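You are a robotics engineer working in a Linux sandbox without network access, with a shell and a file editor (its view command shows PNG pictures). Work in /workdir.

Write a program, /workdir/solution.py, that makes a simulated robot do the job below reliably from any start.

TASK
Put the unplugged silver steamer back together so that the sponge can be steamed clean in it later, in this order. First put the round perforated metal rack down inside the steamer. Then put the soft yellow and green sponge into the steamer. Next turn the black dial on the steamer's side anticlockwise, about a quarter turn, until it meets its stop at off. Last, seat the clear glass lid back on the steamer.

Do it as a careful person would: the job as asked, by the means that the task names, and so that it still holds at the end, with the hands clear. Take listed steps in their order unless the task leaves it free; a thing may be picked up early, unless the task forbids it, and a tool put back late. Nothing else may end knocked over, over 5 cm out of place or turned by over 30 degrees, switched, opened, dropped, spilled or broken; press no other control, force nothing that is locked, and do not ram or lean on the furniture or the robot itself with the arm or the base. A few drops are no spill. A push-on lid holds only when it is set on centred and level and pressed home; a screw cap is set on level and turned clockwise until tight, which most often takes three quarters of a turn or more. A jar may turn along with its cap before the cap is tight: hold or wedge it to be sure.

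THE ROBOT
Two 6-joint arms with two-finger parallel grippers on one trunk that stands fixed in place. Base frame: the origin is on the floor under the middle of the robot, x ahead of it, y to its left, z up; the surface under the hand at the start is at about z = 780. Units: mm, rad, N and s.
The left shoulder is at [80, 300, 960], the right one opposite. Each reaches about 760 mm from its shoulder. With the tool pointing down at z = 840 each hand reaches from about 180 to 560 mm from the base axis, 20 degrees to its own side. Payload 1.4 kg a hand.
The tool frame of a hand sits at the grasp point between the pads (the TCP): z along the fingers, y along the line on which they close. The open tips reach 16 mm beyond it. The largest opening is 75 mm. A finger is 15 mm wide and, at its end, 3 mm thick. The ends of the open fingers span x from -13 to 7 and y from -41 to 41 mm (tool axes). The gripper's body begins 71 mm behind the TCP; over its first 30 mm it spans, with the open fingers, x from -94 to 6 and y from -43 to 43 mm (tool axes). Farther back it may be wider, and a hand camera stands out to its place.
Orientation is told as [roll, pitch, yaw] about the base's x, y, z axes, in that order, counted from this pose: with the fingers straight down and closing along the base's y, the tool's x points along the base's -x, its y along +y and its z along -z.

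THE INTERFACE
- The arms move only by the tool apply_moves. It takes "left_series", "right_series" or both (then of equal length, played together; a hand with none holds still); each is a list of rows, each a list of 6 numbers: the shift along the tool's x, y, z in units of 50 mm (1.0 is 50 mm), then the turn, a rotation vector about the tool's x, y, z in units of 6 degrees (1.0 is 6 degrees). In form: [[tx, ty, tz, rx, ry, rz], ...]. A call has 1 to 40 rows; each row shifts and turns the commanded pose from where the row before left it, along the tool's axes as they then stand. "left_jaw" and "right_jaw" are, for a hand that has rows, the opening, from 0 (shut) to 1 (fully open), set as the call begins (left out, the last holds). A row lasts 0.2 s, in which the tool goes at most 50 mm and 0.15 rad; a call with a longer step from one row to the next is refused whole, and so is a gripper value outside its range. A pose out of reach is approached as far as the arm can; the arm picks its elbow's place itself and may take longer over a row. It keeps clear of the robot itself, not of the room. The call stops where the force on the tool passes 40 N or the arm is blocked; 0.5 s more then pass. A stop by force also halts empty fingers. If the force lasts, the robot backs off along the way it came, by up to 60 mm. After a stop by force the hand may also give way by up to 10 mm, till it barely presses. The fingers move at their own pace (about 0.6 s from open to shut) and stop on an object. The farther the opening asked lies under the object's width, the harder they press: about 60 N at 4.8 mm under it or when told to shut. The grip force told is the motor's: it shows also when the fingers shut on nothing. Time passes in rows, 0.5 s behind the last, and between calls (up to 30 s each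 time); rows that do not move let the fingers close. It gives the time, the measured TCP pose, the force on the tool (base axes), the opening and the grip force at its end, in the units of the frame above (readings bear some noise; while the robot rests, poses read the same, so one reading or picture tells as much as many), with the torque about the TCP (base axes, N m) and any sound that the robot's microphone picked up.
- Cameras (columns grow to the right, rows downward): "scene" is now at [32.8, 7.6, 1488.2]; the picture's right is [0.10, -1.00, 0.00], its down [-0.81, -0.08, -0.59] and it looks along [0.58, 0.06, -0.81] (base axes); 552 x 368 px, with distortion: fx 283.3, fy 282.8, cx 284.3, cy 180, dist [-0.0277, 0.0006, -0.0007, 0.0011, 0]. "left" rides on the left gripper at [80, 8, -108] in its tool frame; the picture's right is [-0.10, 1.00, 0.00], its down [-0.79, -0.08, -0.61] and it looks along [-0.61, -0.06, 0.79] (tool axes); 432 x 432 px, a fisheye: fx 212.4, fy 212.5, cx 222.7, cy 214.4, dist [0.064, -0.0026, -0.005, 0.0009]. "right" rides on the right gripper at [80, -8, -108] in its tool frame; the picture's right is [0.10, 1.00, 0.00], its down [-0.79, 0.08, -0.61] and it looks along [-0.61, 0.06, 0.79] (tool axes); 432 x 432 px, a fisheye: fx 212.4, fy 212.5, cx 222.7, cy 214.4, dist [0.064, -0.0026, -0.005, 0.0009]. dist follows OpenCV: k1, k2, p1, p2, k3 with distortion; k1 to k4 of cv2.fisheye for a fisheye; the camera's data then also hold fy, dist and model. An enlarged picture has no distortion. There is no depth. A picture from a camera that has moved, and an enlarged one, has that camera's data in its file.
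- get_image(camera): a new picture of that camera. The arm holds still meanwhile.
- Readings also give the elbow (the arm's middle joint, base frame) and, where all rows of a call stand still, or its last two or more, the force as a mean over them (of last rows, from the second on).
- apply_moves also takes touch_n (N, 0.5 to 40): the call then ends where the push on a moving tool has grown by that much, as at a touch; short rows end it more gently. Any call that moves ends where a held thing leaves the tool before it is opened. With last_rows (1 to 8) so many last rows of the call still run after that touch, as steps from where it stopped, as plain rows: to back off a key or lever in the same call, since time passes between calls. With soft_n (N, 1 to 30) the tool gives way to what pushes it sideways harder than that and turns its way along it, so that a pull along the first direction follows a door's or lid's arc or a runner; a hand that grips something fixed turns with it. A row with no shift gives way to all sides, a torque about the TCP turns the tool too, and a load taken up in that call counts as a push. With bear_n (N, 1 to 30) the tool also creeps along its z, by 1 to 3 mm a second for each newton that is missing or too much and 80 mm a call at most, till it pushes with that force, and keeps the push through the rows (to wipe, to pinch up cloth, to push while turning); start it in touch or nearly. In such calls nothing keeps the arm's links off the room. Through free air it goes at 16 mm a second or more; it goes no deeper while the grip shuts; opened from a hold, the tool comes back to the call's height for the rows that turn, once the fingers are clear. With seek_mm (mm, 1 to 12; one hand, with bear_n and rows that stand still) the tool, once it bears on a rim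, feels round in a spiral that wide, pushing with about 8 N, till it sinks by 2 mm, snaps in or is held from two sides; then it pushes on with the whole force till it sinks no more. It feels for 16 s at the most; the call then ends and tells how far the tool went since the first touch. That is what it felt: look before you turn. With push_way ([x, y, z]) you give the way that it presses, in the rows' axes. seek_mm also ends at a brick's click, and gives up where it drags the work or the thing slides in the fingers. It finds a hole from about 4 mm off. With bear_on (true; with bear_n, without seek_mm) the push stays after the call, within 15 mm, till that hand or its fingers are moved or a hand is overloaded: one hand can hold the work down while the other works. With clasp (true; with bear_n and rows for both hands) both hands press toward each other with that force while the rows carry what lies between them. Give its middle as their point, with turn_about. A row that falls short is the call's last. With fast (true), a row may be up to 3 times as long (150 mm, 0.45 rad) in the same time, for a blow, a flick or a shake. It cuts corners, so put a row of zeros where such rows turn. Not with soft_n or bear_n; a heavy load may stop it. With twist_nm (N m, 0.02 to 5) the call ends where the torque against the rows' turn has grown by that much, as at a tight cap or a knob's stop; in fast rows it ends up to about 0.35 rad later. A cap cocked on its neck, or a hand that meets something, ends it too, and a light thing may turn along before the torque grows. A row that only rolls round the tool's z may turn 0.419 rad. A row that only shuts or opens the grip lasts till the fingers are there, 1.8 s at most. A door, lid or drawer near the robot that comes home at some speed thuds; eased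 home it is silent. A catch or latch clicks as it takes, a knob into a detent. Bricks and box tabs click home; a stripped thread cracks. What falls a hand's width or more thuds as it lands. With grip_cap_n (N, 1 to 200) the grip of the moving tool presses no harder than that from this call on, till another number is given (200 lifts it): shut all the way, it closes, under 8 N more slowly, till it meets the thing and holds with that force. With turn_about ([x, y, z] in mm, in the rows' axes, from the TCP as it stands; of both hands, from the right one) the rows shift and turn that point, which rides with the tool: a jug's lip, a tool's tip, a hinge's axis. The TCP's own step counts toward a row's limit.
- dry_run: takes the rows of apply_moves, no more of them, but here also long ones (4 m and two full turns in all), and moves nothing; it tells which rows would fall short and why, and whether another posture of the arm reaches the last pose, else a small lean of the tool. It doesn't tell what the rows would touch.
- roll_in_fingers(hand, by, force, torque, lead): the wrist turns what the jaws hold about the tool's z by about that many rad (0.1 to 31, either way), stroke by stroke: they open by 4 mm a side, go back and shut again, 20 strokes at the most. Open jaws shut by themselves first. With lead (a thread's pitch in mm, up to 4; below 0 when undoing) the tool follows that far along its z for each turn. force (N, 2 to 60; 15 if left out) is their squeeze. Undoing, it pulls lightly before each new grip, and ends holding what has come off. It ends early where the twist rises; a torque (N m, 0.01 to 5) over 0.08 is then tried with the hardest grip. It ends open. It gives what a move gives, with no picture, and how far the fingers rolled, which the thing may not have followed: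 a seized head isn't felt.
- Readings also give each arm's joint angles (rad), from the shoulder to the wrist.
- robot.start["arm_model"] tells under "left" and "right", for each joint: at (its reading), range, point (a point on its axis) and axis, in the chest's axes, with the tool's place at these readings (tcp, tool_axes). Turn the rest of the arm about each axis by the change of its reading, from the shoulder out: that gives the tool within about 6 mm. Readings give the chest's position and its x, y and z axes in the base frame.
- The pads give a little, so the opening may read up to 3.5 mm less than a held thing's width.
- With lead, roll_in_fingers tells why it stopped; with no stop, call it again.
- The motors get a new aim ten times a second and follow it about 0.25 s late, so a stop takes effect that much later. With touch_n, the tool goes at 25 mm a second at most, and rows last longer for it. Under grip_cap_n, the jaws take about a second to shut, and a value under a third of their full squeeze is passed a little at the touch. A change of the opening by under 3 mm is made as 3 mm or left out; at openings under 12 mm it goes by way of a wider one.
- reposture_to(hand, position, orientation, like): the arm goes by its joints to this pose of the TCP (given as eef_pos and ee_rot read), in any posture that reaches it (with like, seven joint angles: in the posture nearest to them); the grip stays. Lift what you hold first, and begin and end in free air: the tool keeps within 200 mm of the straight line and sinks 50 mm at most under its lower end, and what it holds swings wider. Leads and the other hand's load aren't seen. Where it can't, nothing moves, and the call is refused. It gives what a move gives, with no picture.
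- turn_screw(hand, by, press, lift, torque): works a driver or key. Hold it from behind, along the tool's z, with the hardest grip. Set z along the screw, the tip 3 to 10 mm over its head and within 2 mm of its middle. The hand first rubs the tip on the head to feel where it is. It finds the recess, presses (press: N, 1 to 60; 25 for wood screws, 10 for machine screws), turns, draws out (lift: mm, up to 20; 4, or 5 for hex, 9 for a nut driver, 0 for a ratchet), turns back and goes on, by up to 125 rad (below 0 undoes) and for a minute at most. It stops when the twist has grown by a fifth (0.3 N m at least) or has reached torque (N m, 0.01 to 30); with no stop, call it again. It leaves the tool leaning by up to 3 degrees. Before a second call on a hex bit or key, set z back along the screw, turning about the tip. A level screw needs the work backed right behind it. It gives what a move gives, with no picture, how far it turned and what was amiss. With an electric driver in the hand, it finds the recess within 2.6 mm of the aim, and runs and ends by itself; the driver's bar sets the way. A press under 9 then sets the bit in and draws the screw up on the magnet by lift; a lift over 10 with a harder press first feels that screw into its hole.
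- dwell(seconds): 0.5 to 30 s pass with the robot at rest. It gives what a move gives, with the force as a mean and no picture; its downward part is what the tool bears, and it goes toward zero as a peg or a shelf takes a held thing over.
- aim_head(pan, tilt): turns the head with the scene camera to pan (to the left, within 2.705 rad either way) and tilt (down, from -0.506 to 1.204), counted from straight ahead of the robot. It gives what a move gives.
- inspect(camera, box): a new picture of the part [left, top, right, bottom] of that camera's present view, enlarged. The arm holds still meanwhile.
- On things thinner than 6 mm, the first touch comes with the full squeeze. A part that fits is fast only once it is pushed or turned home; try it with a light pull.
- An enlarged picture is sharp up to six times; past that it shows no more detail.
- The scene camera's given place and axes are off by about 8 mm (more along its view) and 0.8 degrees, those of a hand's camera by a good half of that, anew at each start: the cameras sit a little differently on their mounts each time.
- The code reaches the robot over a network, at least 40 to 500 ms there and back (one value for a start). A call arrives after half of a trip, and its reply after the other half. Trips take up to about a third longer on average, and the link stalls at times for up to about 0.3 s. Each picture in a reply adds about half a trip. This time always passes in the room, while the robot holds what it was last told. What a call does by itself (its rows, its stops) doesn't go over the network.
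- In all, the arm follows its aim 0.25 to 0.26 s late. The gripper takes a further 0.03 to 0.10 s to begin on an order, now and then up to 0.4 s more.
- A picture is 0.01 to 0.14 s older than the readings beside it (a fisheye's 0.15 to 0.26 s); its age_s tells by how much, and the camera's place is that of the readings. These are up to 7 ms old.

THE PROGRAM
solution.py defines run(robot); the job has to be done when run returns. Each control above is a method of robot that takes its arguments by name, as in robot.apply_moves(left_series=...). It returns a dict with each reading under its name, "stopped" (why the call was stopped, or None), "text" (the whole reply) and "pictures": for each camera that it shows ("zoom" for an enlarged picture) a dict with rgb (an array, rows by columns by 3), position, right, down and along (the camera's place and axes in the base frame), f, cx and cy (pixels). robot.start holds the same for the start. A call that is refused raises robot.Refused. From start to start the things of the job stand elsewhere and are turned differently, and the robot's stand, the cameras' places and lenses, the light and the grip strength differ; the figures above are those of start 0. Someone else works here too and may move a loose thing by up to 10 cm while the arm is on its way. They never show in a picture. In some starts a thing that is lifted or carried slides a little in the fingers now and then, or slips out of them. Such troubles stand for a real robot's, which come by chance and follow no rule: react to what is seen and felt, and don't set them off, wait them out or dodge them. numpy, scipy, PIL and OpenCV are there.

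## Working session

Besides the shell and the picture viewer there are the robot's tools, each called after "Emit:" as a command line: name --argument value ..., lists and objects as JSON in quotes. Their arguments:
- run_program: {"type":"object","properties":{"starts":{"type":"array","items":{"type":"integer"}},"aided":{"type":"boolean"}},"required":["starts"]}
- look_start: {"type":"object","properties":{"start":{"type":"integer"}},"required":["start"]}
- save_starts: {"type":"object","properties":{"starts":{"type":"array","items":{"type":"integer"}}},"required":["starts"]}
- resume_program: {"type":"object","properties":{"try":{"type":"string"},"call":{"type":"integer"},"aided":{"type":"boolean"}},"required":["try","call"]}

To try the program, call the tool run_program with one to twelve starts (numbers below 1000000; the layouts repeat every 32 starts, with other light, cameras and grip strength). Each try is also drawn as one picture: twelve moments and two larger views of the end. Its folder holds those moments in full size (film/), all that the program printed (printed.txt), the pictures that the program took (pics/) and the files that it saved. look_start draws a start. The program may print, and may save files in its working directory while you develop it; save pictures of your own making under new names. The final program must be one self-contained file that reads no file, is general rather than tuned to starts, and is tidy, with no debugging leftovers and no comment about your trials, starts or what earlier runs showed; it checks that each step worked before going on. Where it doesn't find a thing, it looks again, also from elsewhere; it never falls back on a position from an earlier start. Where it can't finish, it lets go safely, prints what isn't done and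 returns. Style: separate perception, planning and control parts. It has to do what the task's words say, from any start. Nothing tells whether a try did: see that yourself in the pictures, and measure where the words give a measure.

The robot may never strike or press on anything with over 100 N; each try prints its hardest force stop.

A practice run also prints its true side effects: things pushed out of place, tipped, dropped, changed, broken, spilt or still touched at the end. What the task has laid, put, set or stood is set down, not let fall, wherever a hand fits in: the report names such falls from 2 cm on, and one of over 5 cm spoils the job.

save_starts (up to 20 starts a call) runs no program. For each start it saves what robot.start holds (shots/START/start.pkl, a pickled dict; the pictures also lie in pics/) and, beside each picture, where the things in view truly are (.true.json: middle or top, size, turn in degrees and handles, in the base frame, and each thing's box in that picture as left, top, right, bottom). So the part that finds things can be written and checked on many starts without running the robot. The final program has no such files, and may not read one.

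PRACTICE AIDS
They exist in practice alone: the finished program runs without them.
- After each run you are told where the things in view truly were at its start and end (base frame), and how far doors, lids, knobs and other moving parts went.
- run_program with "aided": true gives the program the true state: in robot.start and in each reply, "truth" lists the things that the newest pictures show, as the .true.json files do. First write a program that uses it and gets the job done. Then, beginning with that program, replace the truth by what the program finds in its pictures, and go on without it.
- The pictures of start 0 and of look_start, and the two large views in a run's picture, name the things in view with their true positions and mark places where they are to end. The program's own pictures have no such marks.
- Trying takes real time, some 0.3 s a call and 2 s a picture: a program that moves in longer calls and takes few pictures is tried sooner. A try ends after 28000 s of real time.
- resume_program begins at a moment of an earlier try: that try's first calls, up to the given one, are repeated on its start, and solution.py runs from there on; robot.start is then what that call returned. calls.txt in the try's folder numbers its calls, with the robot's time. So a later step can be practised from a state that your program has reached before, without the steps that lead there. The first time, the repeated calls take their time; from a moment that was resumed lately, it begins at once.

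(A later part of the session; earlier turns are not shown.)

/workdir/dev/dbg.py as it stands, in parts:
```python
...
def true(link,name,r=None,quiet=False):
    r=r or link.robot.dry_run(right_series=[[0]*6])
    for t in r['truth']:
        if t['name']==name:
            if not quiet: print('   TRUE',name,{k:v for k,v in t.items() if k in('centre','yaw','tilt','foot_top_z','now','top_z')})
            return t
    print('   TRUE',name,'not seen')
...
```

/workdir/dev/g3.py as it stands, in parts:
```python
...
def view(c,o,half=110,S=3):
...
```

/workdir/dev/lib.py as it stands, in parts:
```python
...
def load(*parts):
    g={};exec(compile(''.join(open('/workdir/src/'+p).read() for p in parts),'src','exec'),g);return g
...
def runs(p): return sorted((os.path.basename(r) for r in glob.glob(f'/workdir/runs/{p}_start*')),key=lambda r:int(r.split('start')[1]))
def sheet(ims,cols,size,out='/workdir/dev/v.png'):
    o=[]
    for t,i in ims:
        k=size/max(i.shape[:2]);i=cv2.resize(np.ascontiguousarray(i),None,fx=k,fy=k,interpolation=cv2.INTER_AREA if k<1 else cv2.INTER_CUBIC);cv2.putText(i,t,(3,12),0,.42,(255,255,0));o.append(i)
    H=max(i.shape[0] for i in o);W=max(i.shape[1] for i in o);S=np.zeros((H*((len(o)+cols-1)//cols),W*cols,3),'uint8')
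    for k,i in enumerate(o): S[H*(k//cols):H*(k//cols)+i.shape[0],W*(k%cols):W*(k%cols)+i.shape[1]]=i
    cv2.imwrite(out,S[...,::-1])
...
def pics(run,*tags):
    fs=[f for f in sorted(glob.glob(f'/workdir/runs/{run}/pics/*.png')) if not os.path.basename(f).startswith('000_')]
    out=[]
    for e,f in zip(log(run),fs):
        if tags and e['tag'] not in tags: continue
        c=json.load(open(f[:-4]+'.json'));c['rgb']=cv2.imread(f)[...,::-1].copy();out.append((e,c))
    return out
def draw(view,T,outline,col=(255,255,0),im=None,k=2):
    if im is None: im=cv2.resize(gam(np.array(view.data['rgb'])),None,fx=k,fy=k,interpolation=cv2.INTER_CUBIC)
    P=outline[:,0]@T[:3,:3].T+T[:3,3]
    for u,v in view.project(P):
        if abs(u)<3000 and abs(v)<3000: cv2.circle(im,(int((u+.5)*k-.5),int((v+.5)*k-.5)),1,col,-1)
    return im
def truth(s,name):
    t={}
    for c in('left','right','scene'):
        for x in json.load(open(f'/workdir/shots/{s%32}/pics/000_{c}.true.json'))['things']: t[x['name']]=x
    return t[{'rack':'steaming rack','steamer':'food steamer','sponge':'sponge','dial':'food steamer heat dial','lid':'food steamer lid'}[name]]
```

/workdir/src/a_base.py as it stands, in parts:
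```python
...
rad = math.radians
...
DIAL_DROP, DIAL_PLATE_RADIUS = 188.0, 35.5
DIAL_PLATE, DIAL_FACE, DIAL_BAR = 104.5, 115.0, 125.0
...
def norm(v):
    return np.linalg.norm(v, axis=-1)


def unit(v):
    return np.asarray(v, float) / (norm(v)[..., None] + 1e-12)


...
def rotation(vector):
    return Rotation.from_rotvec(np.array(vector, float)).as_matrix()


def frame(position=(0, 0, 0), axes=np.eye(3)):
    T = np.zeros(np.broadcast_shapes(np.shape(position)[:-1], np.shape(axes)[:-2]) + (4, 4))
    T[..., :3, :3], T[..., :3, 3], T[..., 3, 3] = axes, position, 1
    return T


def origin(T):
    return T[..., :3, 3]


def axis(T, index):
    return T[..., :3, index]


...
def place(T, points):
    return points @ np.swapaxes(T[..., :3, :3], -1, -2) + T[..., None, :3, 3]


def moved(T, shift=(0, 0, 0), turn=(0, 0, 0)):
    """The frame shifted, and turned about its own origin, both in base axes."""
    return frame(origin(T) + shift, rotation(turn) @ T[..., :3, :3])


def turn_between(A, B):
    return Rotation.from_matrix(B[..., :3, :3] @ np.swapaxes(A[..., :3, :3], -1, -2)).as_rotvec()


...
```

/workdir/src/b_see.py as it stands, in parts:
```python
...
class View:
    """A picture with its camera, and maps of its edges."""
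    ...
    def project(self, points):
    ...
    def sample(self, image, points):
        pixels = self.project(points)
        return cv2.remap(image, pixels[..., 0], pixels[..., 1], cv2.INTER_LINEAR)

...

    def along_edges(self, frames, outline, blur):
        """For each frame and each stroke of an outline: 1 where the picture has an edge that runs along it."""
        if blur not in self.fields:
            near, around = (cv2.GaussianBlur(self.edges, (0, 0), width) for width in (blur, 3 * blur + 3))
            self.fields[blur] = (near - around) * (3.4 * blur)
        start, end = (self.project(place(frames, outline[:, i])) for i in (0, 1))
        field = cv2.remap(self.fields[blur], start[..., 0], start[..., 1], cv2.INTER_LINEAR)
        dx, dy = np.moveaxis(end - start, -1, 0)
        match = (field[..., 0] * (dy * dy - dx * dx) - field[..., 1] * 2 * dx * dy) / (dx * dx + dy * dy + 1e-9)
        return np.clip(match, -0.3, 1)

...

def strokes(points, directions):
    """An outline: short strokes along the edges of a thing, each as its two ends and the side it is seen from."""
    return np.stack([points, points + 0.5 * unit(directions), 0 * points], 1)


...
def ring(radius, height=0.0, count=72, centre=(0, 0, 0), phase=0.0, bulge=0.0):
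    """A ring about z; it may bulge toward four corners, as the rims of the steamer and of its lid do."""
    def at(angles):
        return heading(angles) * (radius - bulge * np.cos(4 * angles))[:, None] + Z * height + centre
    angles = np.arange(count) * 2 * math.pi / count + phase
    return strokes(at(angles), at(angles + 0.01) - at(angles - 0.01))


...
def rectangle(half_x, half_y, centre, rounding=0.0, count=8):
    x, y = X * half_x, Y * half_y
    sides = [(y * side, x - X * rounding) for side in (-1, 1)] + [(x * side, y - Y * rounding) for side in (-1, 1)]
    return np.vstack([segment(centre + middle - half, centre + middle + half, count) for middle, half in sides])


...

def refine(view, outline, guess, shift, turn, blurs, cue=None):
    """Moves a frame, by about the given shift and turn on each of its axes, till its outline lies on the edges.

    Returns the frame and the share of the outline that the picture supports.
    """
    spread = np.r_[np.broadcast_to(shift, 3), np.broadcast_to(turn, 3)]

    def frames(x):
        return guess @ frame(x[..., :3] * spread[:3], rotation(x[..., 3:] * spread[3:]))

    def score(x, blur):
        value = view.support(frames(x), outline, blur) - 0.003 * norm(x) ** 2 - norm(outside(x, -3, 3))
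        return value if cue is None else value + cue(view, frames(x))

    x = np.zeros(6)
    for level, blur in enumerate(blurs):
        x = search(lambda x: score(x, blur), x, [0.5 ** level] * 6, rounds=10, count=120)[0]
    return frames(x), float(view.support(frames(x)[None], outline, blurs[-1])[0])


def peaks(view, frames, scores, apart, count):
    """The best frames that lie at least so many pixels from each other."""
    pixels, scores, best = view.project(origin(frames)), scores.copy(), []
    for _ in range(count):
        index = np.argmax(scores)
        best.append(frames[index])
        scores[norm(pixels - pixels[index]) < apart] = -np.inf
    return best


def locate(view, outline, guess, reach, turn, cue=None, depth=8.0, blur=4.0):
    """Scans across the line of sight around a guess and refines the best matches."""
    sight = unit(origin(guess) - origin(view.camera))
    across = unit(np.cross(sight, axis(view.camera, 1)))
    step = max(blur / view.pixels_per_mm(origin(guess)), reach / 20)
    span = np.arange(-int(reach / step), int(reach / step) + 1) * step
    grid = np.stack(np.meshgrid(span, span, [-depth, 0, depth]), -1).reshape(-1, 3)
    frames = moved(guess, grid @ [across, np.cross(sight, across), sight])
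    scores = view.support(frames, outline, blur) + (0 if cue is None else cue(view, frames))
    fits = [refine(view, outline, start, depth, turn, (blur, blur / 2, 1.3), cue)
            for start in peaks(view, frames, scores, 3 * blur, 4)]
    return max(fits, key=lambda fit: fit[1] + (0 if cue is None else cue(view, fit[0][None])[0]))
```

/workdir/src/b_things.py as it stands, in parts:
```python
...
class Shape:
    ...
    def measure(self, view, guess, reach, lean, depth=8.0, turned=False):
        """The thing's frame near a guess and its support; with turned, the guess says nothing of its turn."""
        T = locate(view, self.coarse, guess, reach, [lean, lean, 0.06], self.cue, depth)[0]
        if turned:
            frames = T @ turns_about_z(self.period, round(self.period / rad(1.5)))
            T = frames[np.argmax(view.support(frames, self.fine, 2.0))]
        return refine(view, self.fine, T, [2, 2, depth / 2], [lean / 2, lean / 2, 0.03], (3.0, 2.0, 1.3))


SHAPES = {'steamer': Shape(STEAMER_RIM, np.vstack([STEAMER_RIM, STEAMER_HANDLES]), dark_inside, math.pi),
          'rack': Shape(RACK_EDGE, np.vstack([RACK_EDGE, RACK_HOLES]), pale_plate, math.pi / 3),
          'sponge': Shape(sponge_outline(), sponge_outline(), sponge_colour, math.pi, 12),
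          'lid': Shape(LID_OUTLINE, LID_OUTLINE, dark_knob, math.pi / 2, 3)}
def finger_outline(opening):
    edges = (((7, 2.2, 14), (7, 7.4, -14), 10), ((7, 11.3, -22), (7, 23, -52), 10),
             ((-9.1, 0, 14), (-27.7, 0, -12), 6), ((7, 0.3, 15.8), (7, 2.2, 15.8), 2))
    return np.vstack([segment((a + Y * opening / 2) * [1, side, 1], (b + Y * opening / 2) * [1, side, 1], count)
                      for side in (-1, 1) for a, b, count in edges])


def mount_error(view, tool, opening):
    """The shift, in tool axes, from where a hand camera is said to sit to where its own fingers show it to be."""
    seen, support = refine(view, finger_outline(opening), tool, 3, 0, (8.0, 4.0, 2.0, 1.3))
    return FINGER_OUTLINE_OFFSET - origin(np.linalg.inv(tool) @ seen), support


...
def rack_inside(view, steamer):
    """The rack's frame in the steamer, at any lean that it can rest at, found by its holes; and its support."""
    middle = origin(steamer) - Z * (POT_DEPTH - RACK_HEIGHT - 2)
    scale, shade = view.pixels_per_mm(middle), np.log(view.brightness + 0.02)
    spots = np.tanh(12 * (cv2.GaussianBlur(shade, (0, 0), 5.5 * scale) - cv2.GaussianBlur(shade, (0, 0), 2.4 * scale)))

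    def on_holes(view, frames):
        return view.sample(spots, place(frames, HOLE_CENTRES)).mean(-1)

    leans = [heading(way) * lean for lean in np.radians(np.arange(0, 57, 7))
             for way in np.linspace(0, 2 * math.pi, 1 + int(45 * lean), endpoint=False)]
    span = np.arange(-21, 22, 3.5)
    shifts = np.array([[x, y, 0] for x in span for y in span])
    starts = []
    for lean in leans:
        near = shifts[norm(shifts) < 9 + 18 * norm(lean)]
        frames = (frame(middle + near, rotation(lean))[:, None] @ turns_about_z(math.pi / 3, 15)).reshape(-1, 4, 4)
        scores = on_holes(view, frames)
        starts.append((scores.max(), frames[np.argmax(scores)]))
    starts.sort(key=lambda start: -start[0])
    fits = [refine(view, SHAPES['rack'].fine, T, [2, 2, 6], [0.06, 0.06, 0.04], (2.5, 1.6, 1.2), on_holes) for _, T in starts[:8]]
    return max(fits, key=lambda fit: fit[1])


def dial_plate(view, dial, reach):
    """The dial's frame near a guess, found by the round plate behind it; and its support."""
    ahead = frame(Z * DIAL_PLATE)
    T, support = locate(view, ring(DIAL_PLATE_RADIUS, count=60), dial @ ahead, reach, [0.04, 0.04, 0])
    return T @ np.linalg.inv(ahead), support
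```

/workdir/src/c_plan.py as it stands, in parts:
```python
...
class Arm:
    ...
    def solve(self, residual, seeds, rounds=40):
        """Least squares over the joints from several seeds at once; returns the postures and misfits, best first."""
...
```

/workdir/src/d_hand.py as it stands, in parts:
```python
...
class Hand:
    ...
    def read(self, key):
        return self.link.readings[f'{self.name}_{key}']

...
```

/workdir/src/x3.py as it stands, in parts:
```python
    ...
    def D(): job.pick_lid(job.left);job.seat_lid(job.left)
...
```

```bash
cd /workdir; cp -r src src_015; python - <<'E'
import re
p='/workdir/src/b_see.py';s=open(p).read()
a=s.index("    def along_edges(self");b=s.index("def strokes(")
s=s[:a]+'''    def on_edges(self, pixels, normals, blur):
        """About 1 where the picture has an edge through a pixel and square to its normal, about 0 elsewhere."""
        if blur not in self.fields:
            near, around = (cv2.GaussianBlur(self.edges, (0, 0), width) for width in (blur, 3 * blur + 3))
            self.fields[blur] = (near - around) * (3.4 * blur)
        field = cv2.remap(self.fields[blur], pixels[..., 0], pixels[..., 1], cv2.INTER_LINEAR)
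        x, y = np.moveaxis(normals, -1, 0)
        return np.clip(field[..., 0] * (x * x - y * y) + field[..., 1] * 2 * x * y, -0.3, 1)

    def trace(self, frames, outline):
        """For each frame and each stroke of an outline: its pixel, its normal in the picture, whether it shows."""
        start, end = (self.project(place(frames, outline[:, i])) for i in (0, 1))
        eye = ((origin(self.camera) - origin(frames))[:, None] @ frames[:, :3, :3])[:, 0]
        shows = eye @ outline[:, 2].T >= (outline[:, 0] * outline[:, 2]).sum(1)
        return start, (unit(end - start)[..., ::-1] * [1, -1]).astype(np.float32), shows

    def support(self, frames, outline, blur):
        """For each frame: the share of the outline's visible strokes that lie on edges."""
        pixels, normals, shows = self.trace(frames, outline)
        return (self.on_edges(pixels, normals, blur) * shows).sum(-1) / np.maximum(shows.sum(-1), 1)


'''+s[b:]
a=s.index("def refine(");b=s.index("def peaks(")
s=s[:a]+s[b:]
a=s.index("def locate(")
s=s[:a]+'''def fit(view, outline, guess, reach, depth, turn, cue=None, blurs=(4.0, 2.8, 2.0, 1.3), count=500):
    """Draws an outline onto the picture's edges from many starts at once; returns the best frame and its support.

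    The starts lie around the guess: within reach across the line of sight, depth along it, turn about its own axes.
    """
    sight = unit(origin(guess) - origin(view.camera))
    across = unit(np.cross(sight, axis(view.camera, 1)))
    shifts = np.array([across * reach, np.cross(sight, across) * reach, sight * depth])

    def frames(x):
        return moved(guess, x[..., :3] @ shifts, (x[..., 3:] * turn) @ guess[:3, :3].T)

    nudged = view.project(place(frames(0.1 * np.eye(7, 6, -1)), outline[:, 0]))
    motion = np.moveaxis(nudged[1:] - nudged[0], 0, -1) / 0.1
    x = np.random.default_rng(0).uniform(-1, 1, (count, 6))
    for blur in blurs:
        for _ in range(4):
            pixels, normals, shows = view.trace(frames(x), outline)
            behind, ahead = (np.maximum(view.on_edges(pixels + side * blur * normals, normals, blur), 0) * shows
                             for side in (-0.5, 0.5))
            J = normals[..., :1] * motion[:, 0] + normals[..., 1:] * motion[:, 1]
            stiffness = (J.transpose(0, 2, 1) * (ahead + behind)[:, None] / 2) @ J + 6 * np.eye(6)
            pull = (blur * (ahead - behind)[:, None] @ J)[:, 0] - 3 * x
            x = np.clip(x + np.linalg.solve(stiffness, pull[..., None])[..., 0], -2, 2)
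        scores = view.support(frames(x), outline, blur) - 0.004 * norm(x) ** 2
        x = x[np.argsort(-scores if cue is None else -scores - cue(view, frames(x)))[:len(x) // 3 + 4]]
    return frames(x[0]), float(view.support(frames(x[:1]), outline, blurs[-1])[0])
'''
open(p,'w').write(s)
p='/workdir/src/b_things.py';s=open(p).read()
s=s.replace('''        T = locate(view, self.coarse, guess, reach, [lean, lean, 0.06], self.cue, depth)[0]
''','''        T = fit(view, self.coarse, guess, reach, depth, [lean, lean, 0.1], self.cue)[0]
''').replace('''        return refine(view, self.fine, T, [2, 2, depth / 2], [lean / 2, lean / 2, 0.03], (3.0, 2.0, 1.3))''','''        return fit(view, self.fine, T, 2.0, depth / 2, [lean / 2, lean / 2, 0.06], None, (2.8, 2.0, 1.3), 60)''')
s=s.replace("refine(view, finger_outline(opening), tool, 3, 0, (8.0, 4.0, 2.0, 1.3))","fit(view, finger_outline(opening), tool, 6.0, 6.0, 0.0)")
s=s.replace("refine(view, SHAPES['rack'].fine, T, [2, 2, 6], [0.06, 0.06, 0.04], (2.5, 1.6, 1.2), on_holes)","fit(view, SHAPES['rack'].fine, T, 3.0, 10.0, [0.08, 0.08, 0.05], on_holes, (2.0, 1.3, 1.3), 60)")
s=s.replace("locate(view, ring(DIAL_PLATE_RADIUS, count=60), dial @ ahead, reach, [0.04, 0.04, 0])","fit(view, ring(DIAL_PLATE_RADIUS, count=60), dial @ ahead, reach, reach / 2, [0.06, 0.06, 0])")
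open(p,'w').write(s)
E
cd dev; cat > t12.py <<'E'
from lib import *
import time
globals().update(load('a_base.py','b_see.py','b_things.py'))
for r in [x for p in sys.argv[1].split(',') for x in runs(p)]:
    for e,c in pics(r):
        for f in e.get('fits',[]):
            name,guess,T0,q0,a,k=f
            v=View(c);v.camera=e['camera'];t0=time.time()
            a=list(a);a[1]*=2;
            if len(a)>2:a[2]*=1.6
            else:a.append(14)
            T,q=SHAPES[name].measure(v,guess,*a,**k)
            d=origin(T-T0);dr=np.degrees(turn_between(T0,T))
            print(r,e['n'],name,e['tag'][:32],'%.2f -> %.2f'%(q0,q),d,dr,'%.1fs'%(time.time()-t0),'***' if norm(d)>3 or q<q0-.02 else '')
E
python t12.py 013,014,015; cat t6.py
```

```text
013_start3 7 rack measure<find<prepare 0.98 -> 0.98 [-0.2  0.1  0.2] [ 0.1 -0.   0.1] 0.2s 
013_start3 10 steamer measure<find<find 0.60 -> 0.59 [-0.6  0.   0.8] [0.1 0.1 0.1] 0.2s 
013_start3 12 rack measure<find<find 0.97 -> 0.98 [-0.1  0.1  0.2] [ 0.  0. -0.] 0.2s 
013_start3 14 sponge measure<find<find 0.94 -> 0.93 [0.2 0.1 0.1] [ 0.4 -0.4 -0.2] 0.2s 
013_start3 16 lid measure<find<find 0.68 -> 0.66 [ 0.4  0.3 -0.6] [ 0.  -0.1  0.9] 0.3s 
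013_start3 18 rack measure<find<find 0.97 -> 0.97 [ 0.  -0.1 -0.1] [ 0.   0.  -0.1] 0.2s 
013_start3 20 rack sight<stand_off_rack<pick_rack 0.40 -> 0.47 [-0.3 -0.6  0.1] [-0.6  0.  -2.8] 0.2s 
013_start3 31 steamer sight<check_steamer<lower_rack 0.34 -> 0.34 [-0.   0.   0.1] [-0.1  0.   0. ] 0.3s 
013_start3 32 rack measure<weigh<lower_rack 0.68 -> 0.67 [-0.5  0.   0.3] [-0.   0.2  0. ] 0.2s 
013_start3 34 steamer sight<check_steamer<lower_rack 0.36 -> 0.36 [-0.2 -0.1  0.1] [-0.1 -0.1  0. ] 0.2s 
013_start3 35 rack measure<weigh<lower_rack 0.69 -> 0.67 [-0.2 -0.   0.1] [ 0.   0.1 -0. ] 0.2s 
013_start3 46 steamer sight<check_steamer<look_inside 0.49 -> 0.53 [-0.8  1.9  0.2] [-1.9 -0.7  0.4] 0.3s 
013_start3 52 steamer sight<check_steamer<look_inside 0.46 -> 0.46 [ 2.3 -0.5  0.3] [ 0.5  2.3 -2.9] 0.3s 
014_start3 7 rack measure<find<prepare 0.98 -> 0.98 [-0.1  0.1  0.1] [ 0.   0.1 -0. ] 0.2s 
014_start3 10 steamer measure<find<find 0.59 -> 0.59 [-0.9  0.1  1. ] [0.1 0.2 0. ] 0.3s 
014_start3 12 rack measure<find<find 0.98 -> 0.98 [-0.4  0.2  0.5] [0.2 0.1 0.1] 0.2s 
014_start3 14 sponge measure<find<find 0.94 -> 0.93 [ 0.1 -0.1  0. ] [ 0.1 -0.3  0.2] 0.2s 
014_start3 16 lid measure<find<find 0.67 -> 0.67 [ 0.3  0.1 -0.4] [0.  0.  1.1] 0.2s 
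014_start3 18 rack measure<find<find 0.98 -> 0.98 [-0.4  0.2  0.6] [0.2 0.1 0.1] 0.2s 
014_start3 20 rack sight<stand_off_rack<pick_rack 0.44 -> 0.46 [-0.3 -0.1  0. ] [0.2 0.1 1.1] 0.2s 
014_start3 30 steamer sight<check_steamer<lower_rack 0.35 -> 0.35 [-1.  -0.2 -0.1] [-0.1 -0.5  0.4] 0.2s 
014_start3 31 rack measure<weigh<lower_rack 0.68 -> 0.67 [-0.2  0.   0.1] [-0.   0.1 -0.1] 0.1s 
014_start3 36 steamer sight<check_steamer<lower_rack 0.37 -> 0.37 [-0.6 -0.1 -0.1] [-0.  -0.3  0.2] 0.3s 
014_start3 37 rack measure<weigh<lower_rack 0.68 -> 0.67 [-0.1  0.1  0.1] [0.  0.1 0. ] 0.2s 
014_start3 49 steamer sight<check_steamer<look_inside 0.47 -> 0.44 [ 0.7 -0.3  0. ] [ 0.2  0.6 -0. ] 0.2s ***
014_start3 54 steamer sight<check_steamer<look_inside 0.49 -> 0.47 [-0.9  3.4  0.2] [-3.4 -0.9 -0.5] 0.2s ***
014_start3 58 steamer sight<check_steamer<level_rack 0.54 -> 0.54 [-0.  -0.1 -0.1] [-0.  -0.2 -0.1] 0.2s 
014_start3 64 steamer sight<check_steamer<look_inside 0.54 -> 0.53 [-0.5 -1.2 -0.3] [ 1.1 -0.7  0.2] 0.3s 
014_start3 69 sponge measure<find<find 0.94 -> 0.93 [ 0.1 -0.1 -0. ] [ 0.  -0.3  0.1] 0.2s 
014_start3 71 sponge sight<pick_sponge<B 0.70 -> 0.70 [0.  0.  0.2] [ 0.3 -0.1 -0.2] 0.2s 
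014_start3 74 sponge sight<pick_sponge<B 0.63 -> 0.62 [-0.1 -0.  -0. ] [-0.5  0.3  0.1] 0.2s 
014_start3 80 steamer sight<check_steamer<lower_sponge 0.43 -> 0.43 [-0.1  0.2  0. ] [-0.2  0.1 -0.4] 0.3s 
014_start3 81 sponge lower_sponge<B<run 0.52 -> 0.49 [ 0.5 -0.3  0.2] [ 1.1  0.6 -0.3] 0.2s ***
014_start3 88 steamer sight<check_steamer<look_inside 0.53 -> 0.52 [-1.2 -0.1 -0.2] [ 0.2 -1.3  0.2] 0.3s 
015_start0 7 rack measure<find<prepare 0.98 -> 0.98 [-0.2  0.1  0.2] [0.  0.  0.1] 0.2s 
015_start0 10 steamer measure<find<find 0.67 -> 0.67 [-0.2 -0.   0.1] [-0. -0. -0.] 0.3s 
015_start0 12 rack measure<find<find 0.98 -> 0.98 [ 0.7 -0.3 -0.8] [-0.1 -0.  -0.1] 0.2s 
015_start0 14 sponge measure<find<find 0.83 -> 0.82 [-0.6  0.3  1.2] [ 0.   0.1 -0. ] 0.2s 
015_start0 16 lid measure<find<find 0.71 -> 0.70 [ 0.3  0.2 -0.5] [ 0.  -0.   1.5] 0.2s 
015_start0 44 lid measure<find<find 0.71 -> 0.69 [-0. -0. -0.] [-0.   0.  -1.5] 0.3s 
015_start0 46 lid sight<pick_lid<D 0.34 -> 0.33 [-0.3 -0.  -0. ] [0.3 0.2 2.3] 0.3s 
015_start0 48 lid sight<pick_lid<D 0.30 -> 0.29 [-0.  -0.1 -0.1] [-0.2  0.  -2.2] 0.3s 
015_start0 57 lid measure<weigh<seat_lid 0.33 -> 0.40 [-12.9  -3.2  16.6] [-3.7 -3.2  7.6] 0.3s ***
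015_start3 7 rack measure<find<prepare 0.98 -> 0.98 [-0.   0.   0.1] [0. 0. 0.] 0.2s 
015_start3 10 steamer measure<find<find 0.59 -> 0.59 [-0.5  0.   0.6] [ 0.1  0.1 -0.1] 0.2s 
015_start3 12 rack measure<find<find 0.98 -> 0.98 [-0.1  0.   0.1] [0.1 0.  0.1] 0.2s 
015_start3 14 sponge measure<find<find 0.95 -> 0.94 [-0.6  0.7  1.6] [ 0.1 -0.   0. ] 0.2s 
015_start3 16 lid measure<find<find 0.68 -> 0.67 [ 0.5  0.3 -0.8] [ 0.1 -0.   0.9] 0.3s 
015_start3 37 lid measure<find<find 0.69 -> 0.67 [ 0.4  0.2 -0.5] [ 0.1 -0.   0.8] 0.3s 
015_start3 39 lid sight<pick_lid<D 0.43 -> 0.44 [-0.1 -0.1  0. ] [0.2 0.2 3.8] 0.3s 
015_start3 41 lid sight<pick_lid<D 0.28 -> 0.27 [-0.1  0.5 -0.8] [ 0.9 -0.1  0.1] 0.3s 
015_start3 50 lid measure<weigh<seat_lid 0.25 -> 0.32 [-16.2  -4.1  19.9] [-3.   0.1 -8.5] 0.3s ***
from lib import *
import time
globals().update(load('a_base.py','b_see.py','b_things.py','c_plan.py','d_hand.py','hooks.py'))
CORR=pickle.load(open('corr.pkl','rb'))
for name,S in SHAPES.items():
  print(name)
  for r in runs('011'):
    s=int(r.split('start')[1]);T0=truth_frame(name,truth(s,name));t=time.time()
    v=View(pics(r,'all')[0][1]);C=S.candidates(v,RESTING_Z[name]);sc=[v.support(c[None],S.coarse,2.)[0]+S.cue(v,c[None])[0] for c in C]
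    v=View(pics(r,name)[0][1]);T,q=S.measure(v,C[0],30,.02,turned=True)
    Tc=CORR[s]@T
    print(s,origin(C[0]-T0)[:2],"%.2f %.2f"%tuple(sc[:2]),'zoom %.2f'%q,origin(Tc-T0),'yaw %.1f tilt %.1f'%(np.degrees(wrap(turn_between(T0,Tc)[2],S.period)),np.degrees(tilt(Tc))),end=' ')
    for e,c in pics(r,{'steamer':'hpot'}.get(name,'h'+name))[:1]:
        v=View(c);T,q=S.measure(v,T0,40,.04);print('| hand %.2f'%q,origin(T-T0),np.degrees(turn_between(T0,T)),end=' ')
    print('%.1fs'%(time.time()-t))
```

```bash
cd /workdir/dev; python - <<'E'
from lib import *
print(sorted({truth(s,'dial')['now'] for s in range(32) if any('dial' in x['name'] for c in('left','right','scene') for x in json.load(open(f'/workdir/shots/{s}/pics/000_{c}.true.json'))['things'])}))
globals().update(load('a_base.py','b_see.py','b_things.py'))
o=[]
for r in runs('015'):
    for e,c in pics(r):
        if 'turn_dial' in e['tag'] and e['control']=='inspect':
            v=View(c);v.camera=e['camera'];D,q=dial_plate(v,e['things']['dial'],30.)
            g=np.arange(-40,40,.2);x,y=np.meshgrid(g,-g)
            P=place(D,np.c_[x.ravel(),y.ravel(),np.full(x.size,DIAL_BAR)]).reshape(400,400,3)
            im=(255*v.sample(v.colour,P)**.7).astype('uint8')
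            for k in range(0,400,50): im[k,::4]=(255,0,0);im[::4,k]=(255,0,0)
            eye=(origin(v.camera)-origin(D))@D[:3,:3]
            o.append(('%s #%d q%.2f now %s eye %s'%(r[4:],e['n'],q,e['truth'].get('dial',{}).get('now'),eye.round()),im))
sheet(o,4,400)
E
```

```text
[120.0]
```

View /workdir/dev/v.png

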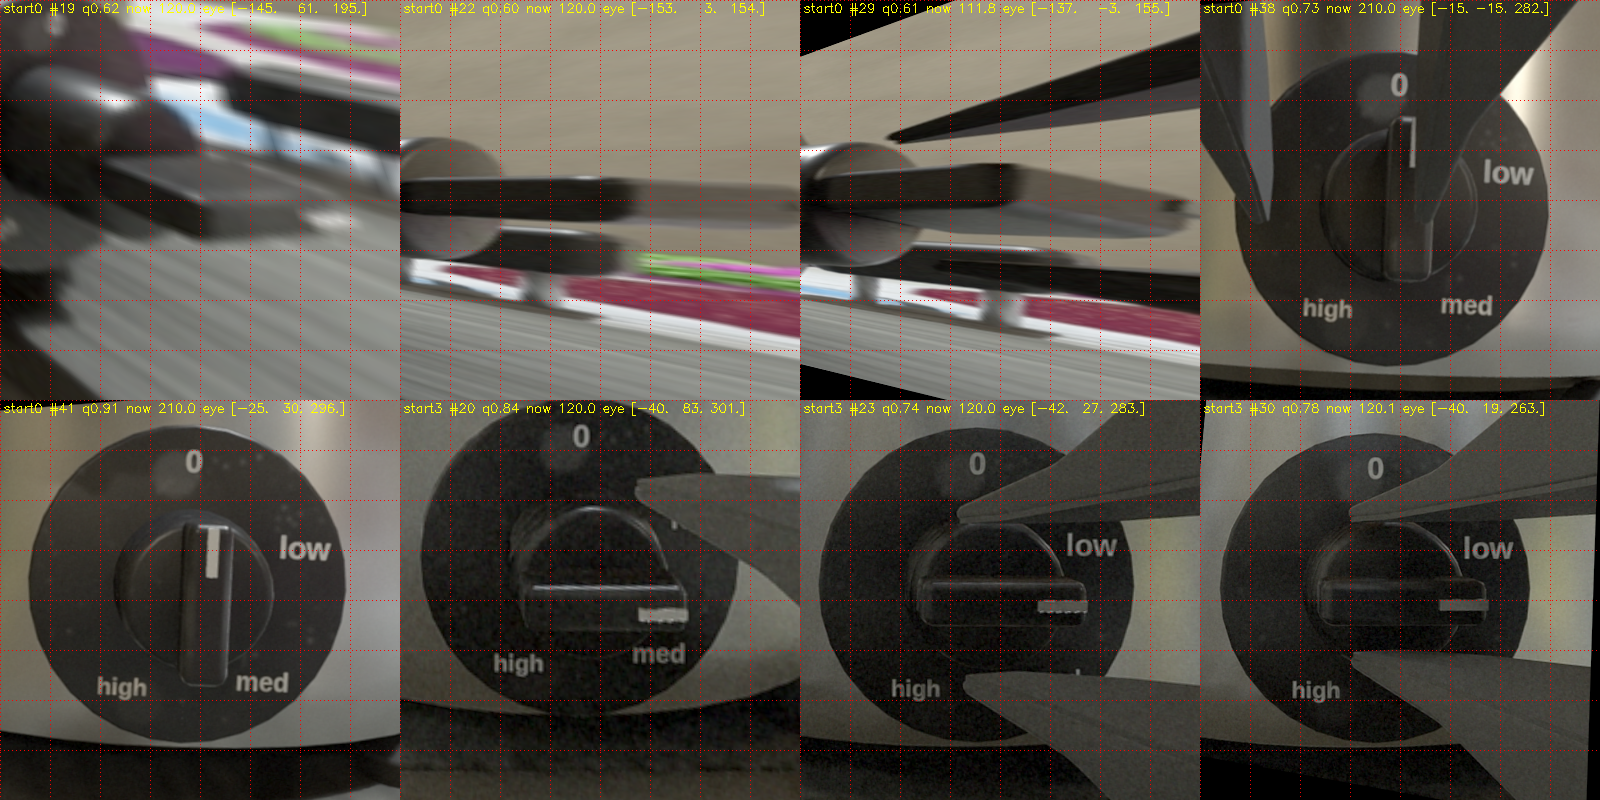

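```bash
cd /workdir/dev; cat > t13.py <<'E'
from lib import *
globals().update(load('a_base.py','b_see.py','b_things.py'))
o=[]
def model(pl,top,face,ang):
    R=frame(axes=rotation(Z*ang))
    bar=np.vstack([rectangle(16.2,4.6,Z*top,1.5,8)])
    bar[:,:2]=bar[:,:2]@R[:3,:3].T
    return np.vstack([ring(35.5,pl,60),ring(15.5,face,30),bar])
V=[]
for r in runs('015'):
    for e,c in pics(r):
        if 'turn_dial' in e['tag'] and e['control']=='inspect':
            v=View(c);v.camera=e['camera'];V.append((r,e,v,rad(e['truth']['dial']['now']-120)))
for pl,face in((-10.5,0),(-13,0),(-15,0),(-17,0),(-15,-2),(-15,2),(-13,2),(-13,-2)):
    out=[]
    for r,e,v,ang in V:
        T,q=fit(v,model(pl,10,face,ang),e['things']['dial']@frame(Z*115),25,15,[.1,.1,.06]);out.append(q)
    print(pl,face,np.round(out,2).tolist(),'%.3f'%np.mean(out))
for r,e,v,ang in V:
    M=model(-14,10,0,ang);T,q=fit(v,M,e['things']['dial']@frame(Z*115),25,15,[.1,.1,.06])
    o.append(('%s %d %.2f'%(r,e['n'],q),draw(v,T,M)))
sheet(o[:3]+o[4:7],3,560)
E
python t13.py
```

```text
-10.5 0 [0.46, 0.36, 0.27, 0.53, 0.68, 0.64, 0.5, 0.52] 0.494
-13 0 [0.51, 0.45, 0.44, 0.56, 0.67, 0.68, 0.52, 0.52] 0.544
-15 0 [0.47, 0.38, 0.3, 0.56, 0.67, 0.67, 0.51, 0.53] 0.512
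-17 0 [0.42, 0.3, 0.32, 0.54, 0.68, 0.64, 0.5, 0.49] 0.487
-15 -2 [0.48, 0.47, 0.43, 0.54, 0.65, 0.68, 0.51, 0.5] 0.533
-15 2 [0.44, 0.4, 0.31, 0.55, 0.66, 0.66, 0.52, 0.51] 0.506
-13 2 [0.48, 0.32, 0.34, 0.58, 0.67, 0.67, 0.52, 0.51] 0.512
-13 -2 [0.45, 0.36, 0.35, 0.53, 0.64, 0.67, 0.52, 0.51] 0.504
```

View /workdir/dev/v.png

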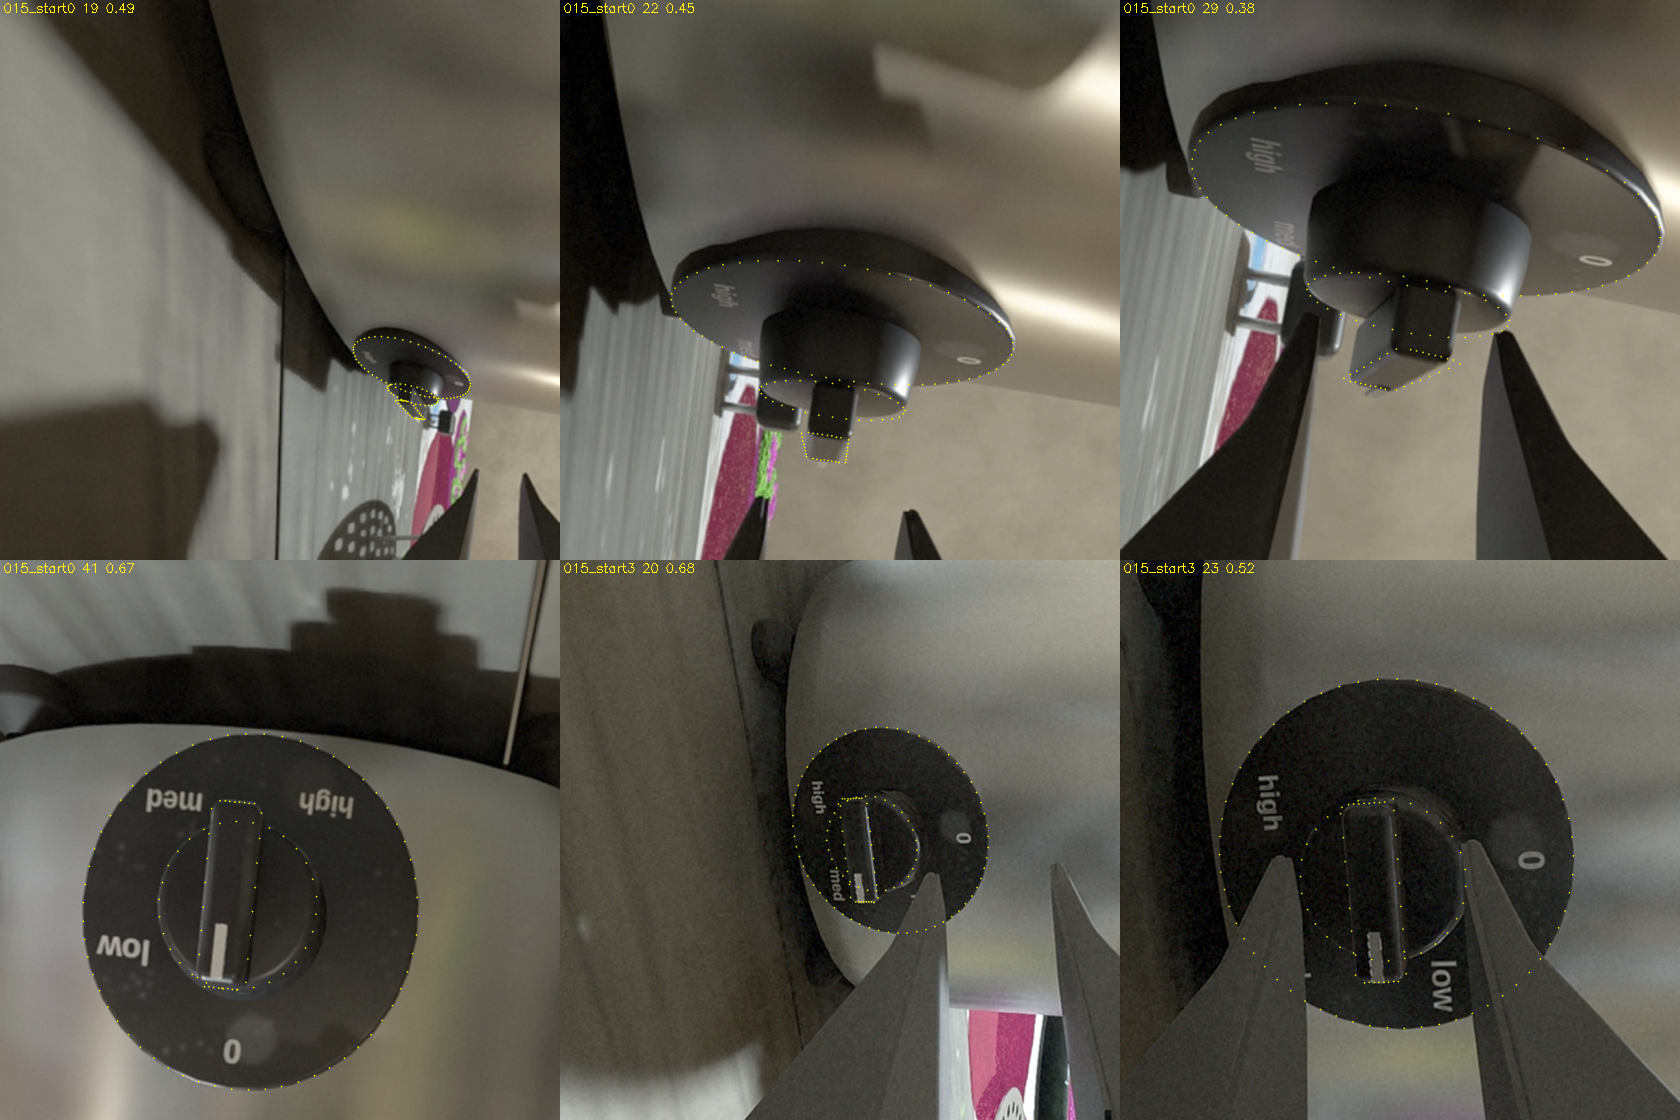

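```bash
cd /workdir; grep -h "pick_rack\|lower_rack\|sponge" runs/014_start3/trace.txt | cut -c1-170 | head -50
```

```text
      TRUE sponge c [310.0, -330.0, 796.0]
    14 fit sponge measure<find 0.94 [ 304.3 -327.6  794.9] yaw -42 tilt 0.3 high 131 off [-2.  2. -1.] [0. 0. 3.]
  21 r pick_rack<A [ 491 -380  841][56  6 90] lag [-1  2 -1] 0.2 sag [0 0 0 0 0 0] F [-2  2  3] op 40.0
  24 r pick_rack<A [ 514 -337  843][61  5 89] lag [-1  1 -3] 0.7 sag [0 0 0 0 0 0] F [-4  1  4] op 40.0
  25 r settle<pick_rack [ 514 -335  841][61  5 90] lag [-1  0 -1] 0.3 sag [0 0 0 0 0 0] F [ 0 -1  3] op 40.0
  26 r pick_rack<A [ 510 -333  845][62  5 91] lag [ 4 -3  4] 1.3 sag [0 0 0 0 0 0] F [ 1 -1 -2] op 2.5
  27 r pick_rack<A [ 509 -332  905][61  6 92] lag [ 4 -3 14] 2.3 sag [0 0 0 0 0 0] F [ 0  1 -5] op 2.5
  28 r go<lower_rack [ 490  -21 1169][47 37 24] lag [-1  1 16] 2.4 sag [0 0 0 0 0 0] F [4 1 1] op 2.5
  29 r settle<lower_rack [ 488  -20 1184][47 34 24] lag [0 0 0] 0.3 sag [ 0 -1 -1 -1  0  0] F [-2 -2 -6] op 2.5
  32 r lower_rack<A [ 481  -20 1189][45 33 22] lag [ 3 -1 -7] 1.1 sag [ 0 -1 -1 -1  0  0] F [-2  0 -1] op 2.5
  33 r settle<lower_rack [ 486  -20 1175][46 34 23] lag [-2  0  8] 0.9 sag [ 0  0 -1 -1  0  0] F [8 4 5] op 2.5
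  34 r settle<lower_rack [ 482  -22 1192][45 33 22] lag [ 3  1 -9] 1.1 sag [ 0  0 -1 -1  0  0] F [-6 -3 -4] op 2.5
  35 r settle<lower_rack [ 485  -19 1176][46 34 23] lag [ 0 -1  6] 0.7 sag [ 0  0 -1 -1  0  0] F [-8 -4 -8] op 2.5
  38 r lower_rack<A [ 487  -19 1174][46 35 23] lag [-2 -1 10] 0.9 sag [ 0  0 -1 -1  0  0] F [2 2 2] op 2.5
  39 r lower_rack<A [ 489  -17 1146][49 39 24] lag [ 1  0 -1] 0.3 sag [ 0  0 -1 -1  0  0] F [-2 -2 -2] op 2.5
  40 r lower_rack<A [ 497  -13 1090][54 46 27] lag [-1  0 -3] 0.7 sag [ 0  0 -1 -1  0  0] F [-5 -2 -3] op 2.5
  41 r lower_rack<A [ 503  -11 1031][59 52 31] lag [ 0  1 -4] 0.6 sag [ 0  0 -1  0  0  0] F [-4 -1 -2] op 2.5
  42 r lower_rack<A [509  -4 967][65 56 36] lag [-1 -3  1] 1.0 sag [ 0  0 -1  0  0  0] F [-6 -3  1] op 2.5
  43 r lower_rack<A [509  -4 967][65 56 36] lag [-1 -2 -8] 1.7 sag [ 0  0 -1  0  0  0] F [10  3  6] op 2.5
  44 r set_jaw<lower_rack [509  -6 961][65 57 37] lag [-1 -1 -1] 0.6 sag [ 0  0 -1  0  0  0] F [-4 -2 -1] op 14.5
  45 r set_jaw<lower_rack [507  -2 962][66 57 37] lag [ 1 -5 -3] 1.2 sag [ 0  0 -1  0  0  0] F [-3 -1  0] op 28.3
  46 r leave<lower_rack [ 483  -21 1191][46 33 23] lag [ 2  1 -7] 1.1 sag [ 0  0 -1  0  0  0] F [6 2 5] op 28.3
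    69 fit sponge measure<find 0.94 [ 304.2 -327.6  795.1] yaw -42 tilt 0.5 high 154 off [-2.  2. -1.] [0. 0. 3.]
    plan_sponge_entry 12 [472.8 -55.6 918.8] yaw 62 tilt 11.8 high -89
    plan_sponge_entry 9 [474.  -14.8 935.4] yaw 32 tilt 29.3 high 23
    plan_sponge_entry 5 [476.4  -8.  928.7] yaw 24 tilt 28.8 high 26
    plan_sponge_entry 6 [481.   -7.7 933. ] yaw 30 tilt 38.1 high 31
  70 r go<pick_sponge [ 320 -342  880][ 139   86 -178] lag [ 2 -1  2] 0.6 sag [0 0 0 0 0 0] F [ 1 -1  1] op 74.8
    71 fit sponge sight<pick_sponge 0.70 [ 310.2 -329.6  791.7] yaw -44 tilt 2.3 high -79 off [ 6. -2. -4.] [-2. -0. -2.]
  72 r pick_sponge<B [ 320 -343  835][ 142   86 -176] lag [ 2 -1  3] 0.3 sag [0 0 0 0 0 0] F [ 0 -1  2] op 74.8
  73 r settle<pick_sponge [ 321 -343  837][ 141   86 -176] lag [2 0 1] 0.4 sag [ 0  0 -1  0  0  0] F [-1  0  0] op 74.8
    74 fit sponge sight<pick_sponge 0.63 [ 305.2 -329.5  797.5] yaw -42 tilt 0.9 high -34 off [ 1. -2.  2.] [-1. -1. -0.]
  75 r pick_sponge<B [ 322 -344  834][ 141   86 -177] lag [0 1 1] 0.3 sag [ 0  0 -1  0  0  0] F [1 1 2] op 74.8
  76 r pick_sponge<B [ 322 -345  802][137  86 179] lag [0 1 0] 0.5 sag [ 0  0 -1  0  0  0] F [0 1 2] op 74.8
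      TRUE sponge c [308.0, -330.0, 797.0]
  77 r set_jaw<pick_sponge [ 321 -344  800][ 141   86 -177] lag [1 1 2] 0.4 sag [ 0  0 -1  0  0  0] F [-2  1  2] op 35.4
      TRUE sponge c [302.0, -328.0, 880.0]
  78 r leave<pick_sponge [ 316 -341  885][133  85 172] lag [ 0  0 -1] 0.2 sag [ 0  0 -1  0  0  0] F [ 0 -2 -3] op 35.4
    plan_sponge_entry 5 [482.6  -6.1 935.2] yaw 30 tilt 32.8 high 30
      TRUE sponge c [473.0, -13.0, 1096.0]
  79 r go<lower_sponge [ 486   -6 1116][32 46  2] lag [2 2 0] 0.3 sag [ 0  0 -1  0  0  0] F [4 3 3] op 35.4
      TRUE sponge c [473.0, -13.0, 1093.0]
    81 fit sponge lower_sponge<B 0.52 [ 465.    -7.8 1092.4] yaw 35 tilt 47.7 high 31 off [-5. -2. -2.] [-1. -1.  2.]
    plan_sponge_entry 5 [483.8  -7.7 935.2] yaw 37 tilt 32.8 high 37
      TRUE sponge c [486.0, -14.0, 1048.0]
  82 r lower_sponge<B [ 495    0 1066][37 52  0] lag [-3 -2  9] 0.7 sag [ 0  0 -1  0  0  0] F [7 6 4] op 35.4
      TRUE sponge c [484.0, -15.0, 1008.0]
  83 r lower_sponge<B [ 494    1 1026][37 56  0] lag [  1   0 -11] 1.3 sag [ 0 -1 -1  1  0  0] F [-7 -4 -4] op 35.4
      TRUE sponge c [487.0, -15.0, 936.0]
  84 r lower_sponge<B [498   3 951][37 61  0] lag [0 0 2] 0.3 sag [ 0  0 -1  0  0  0] F [-9 -6 -2] op 35.4
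```

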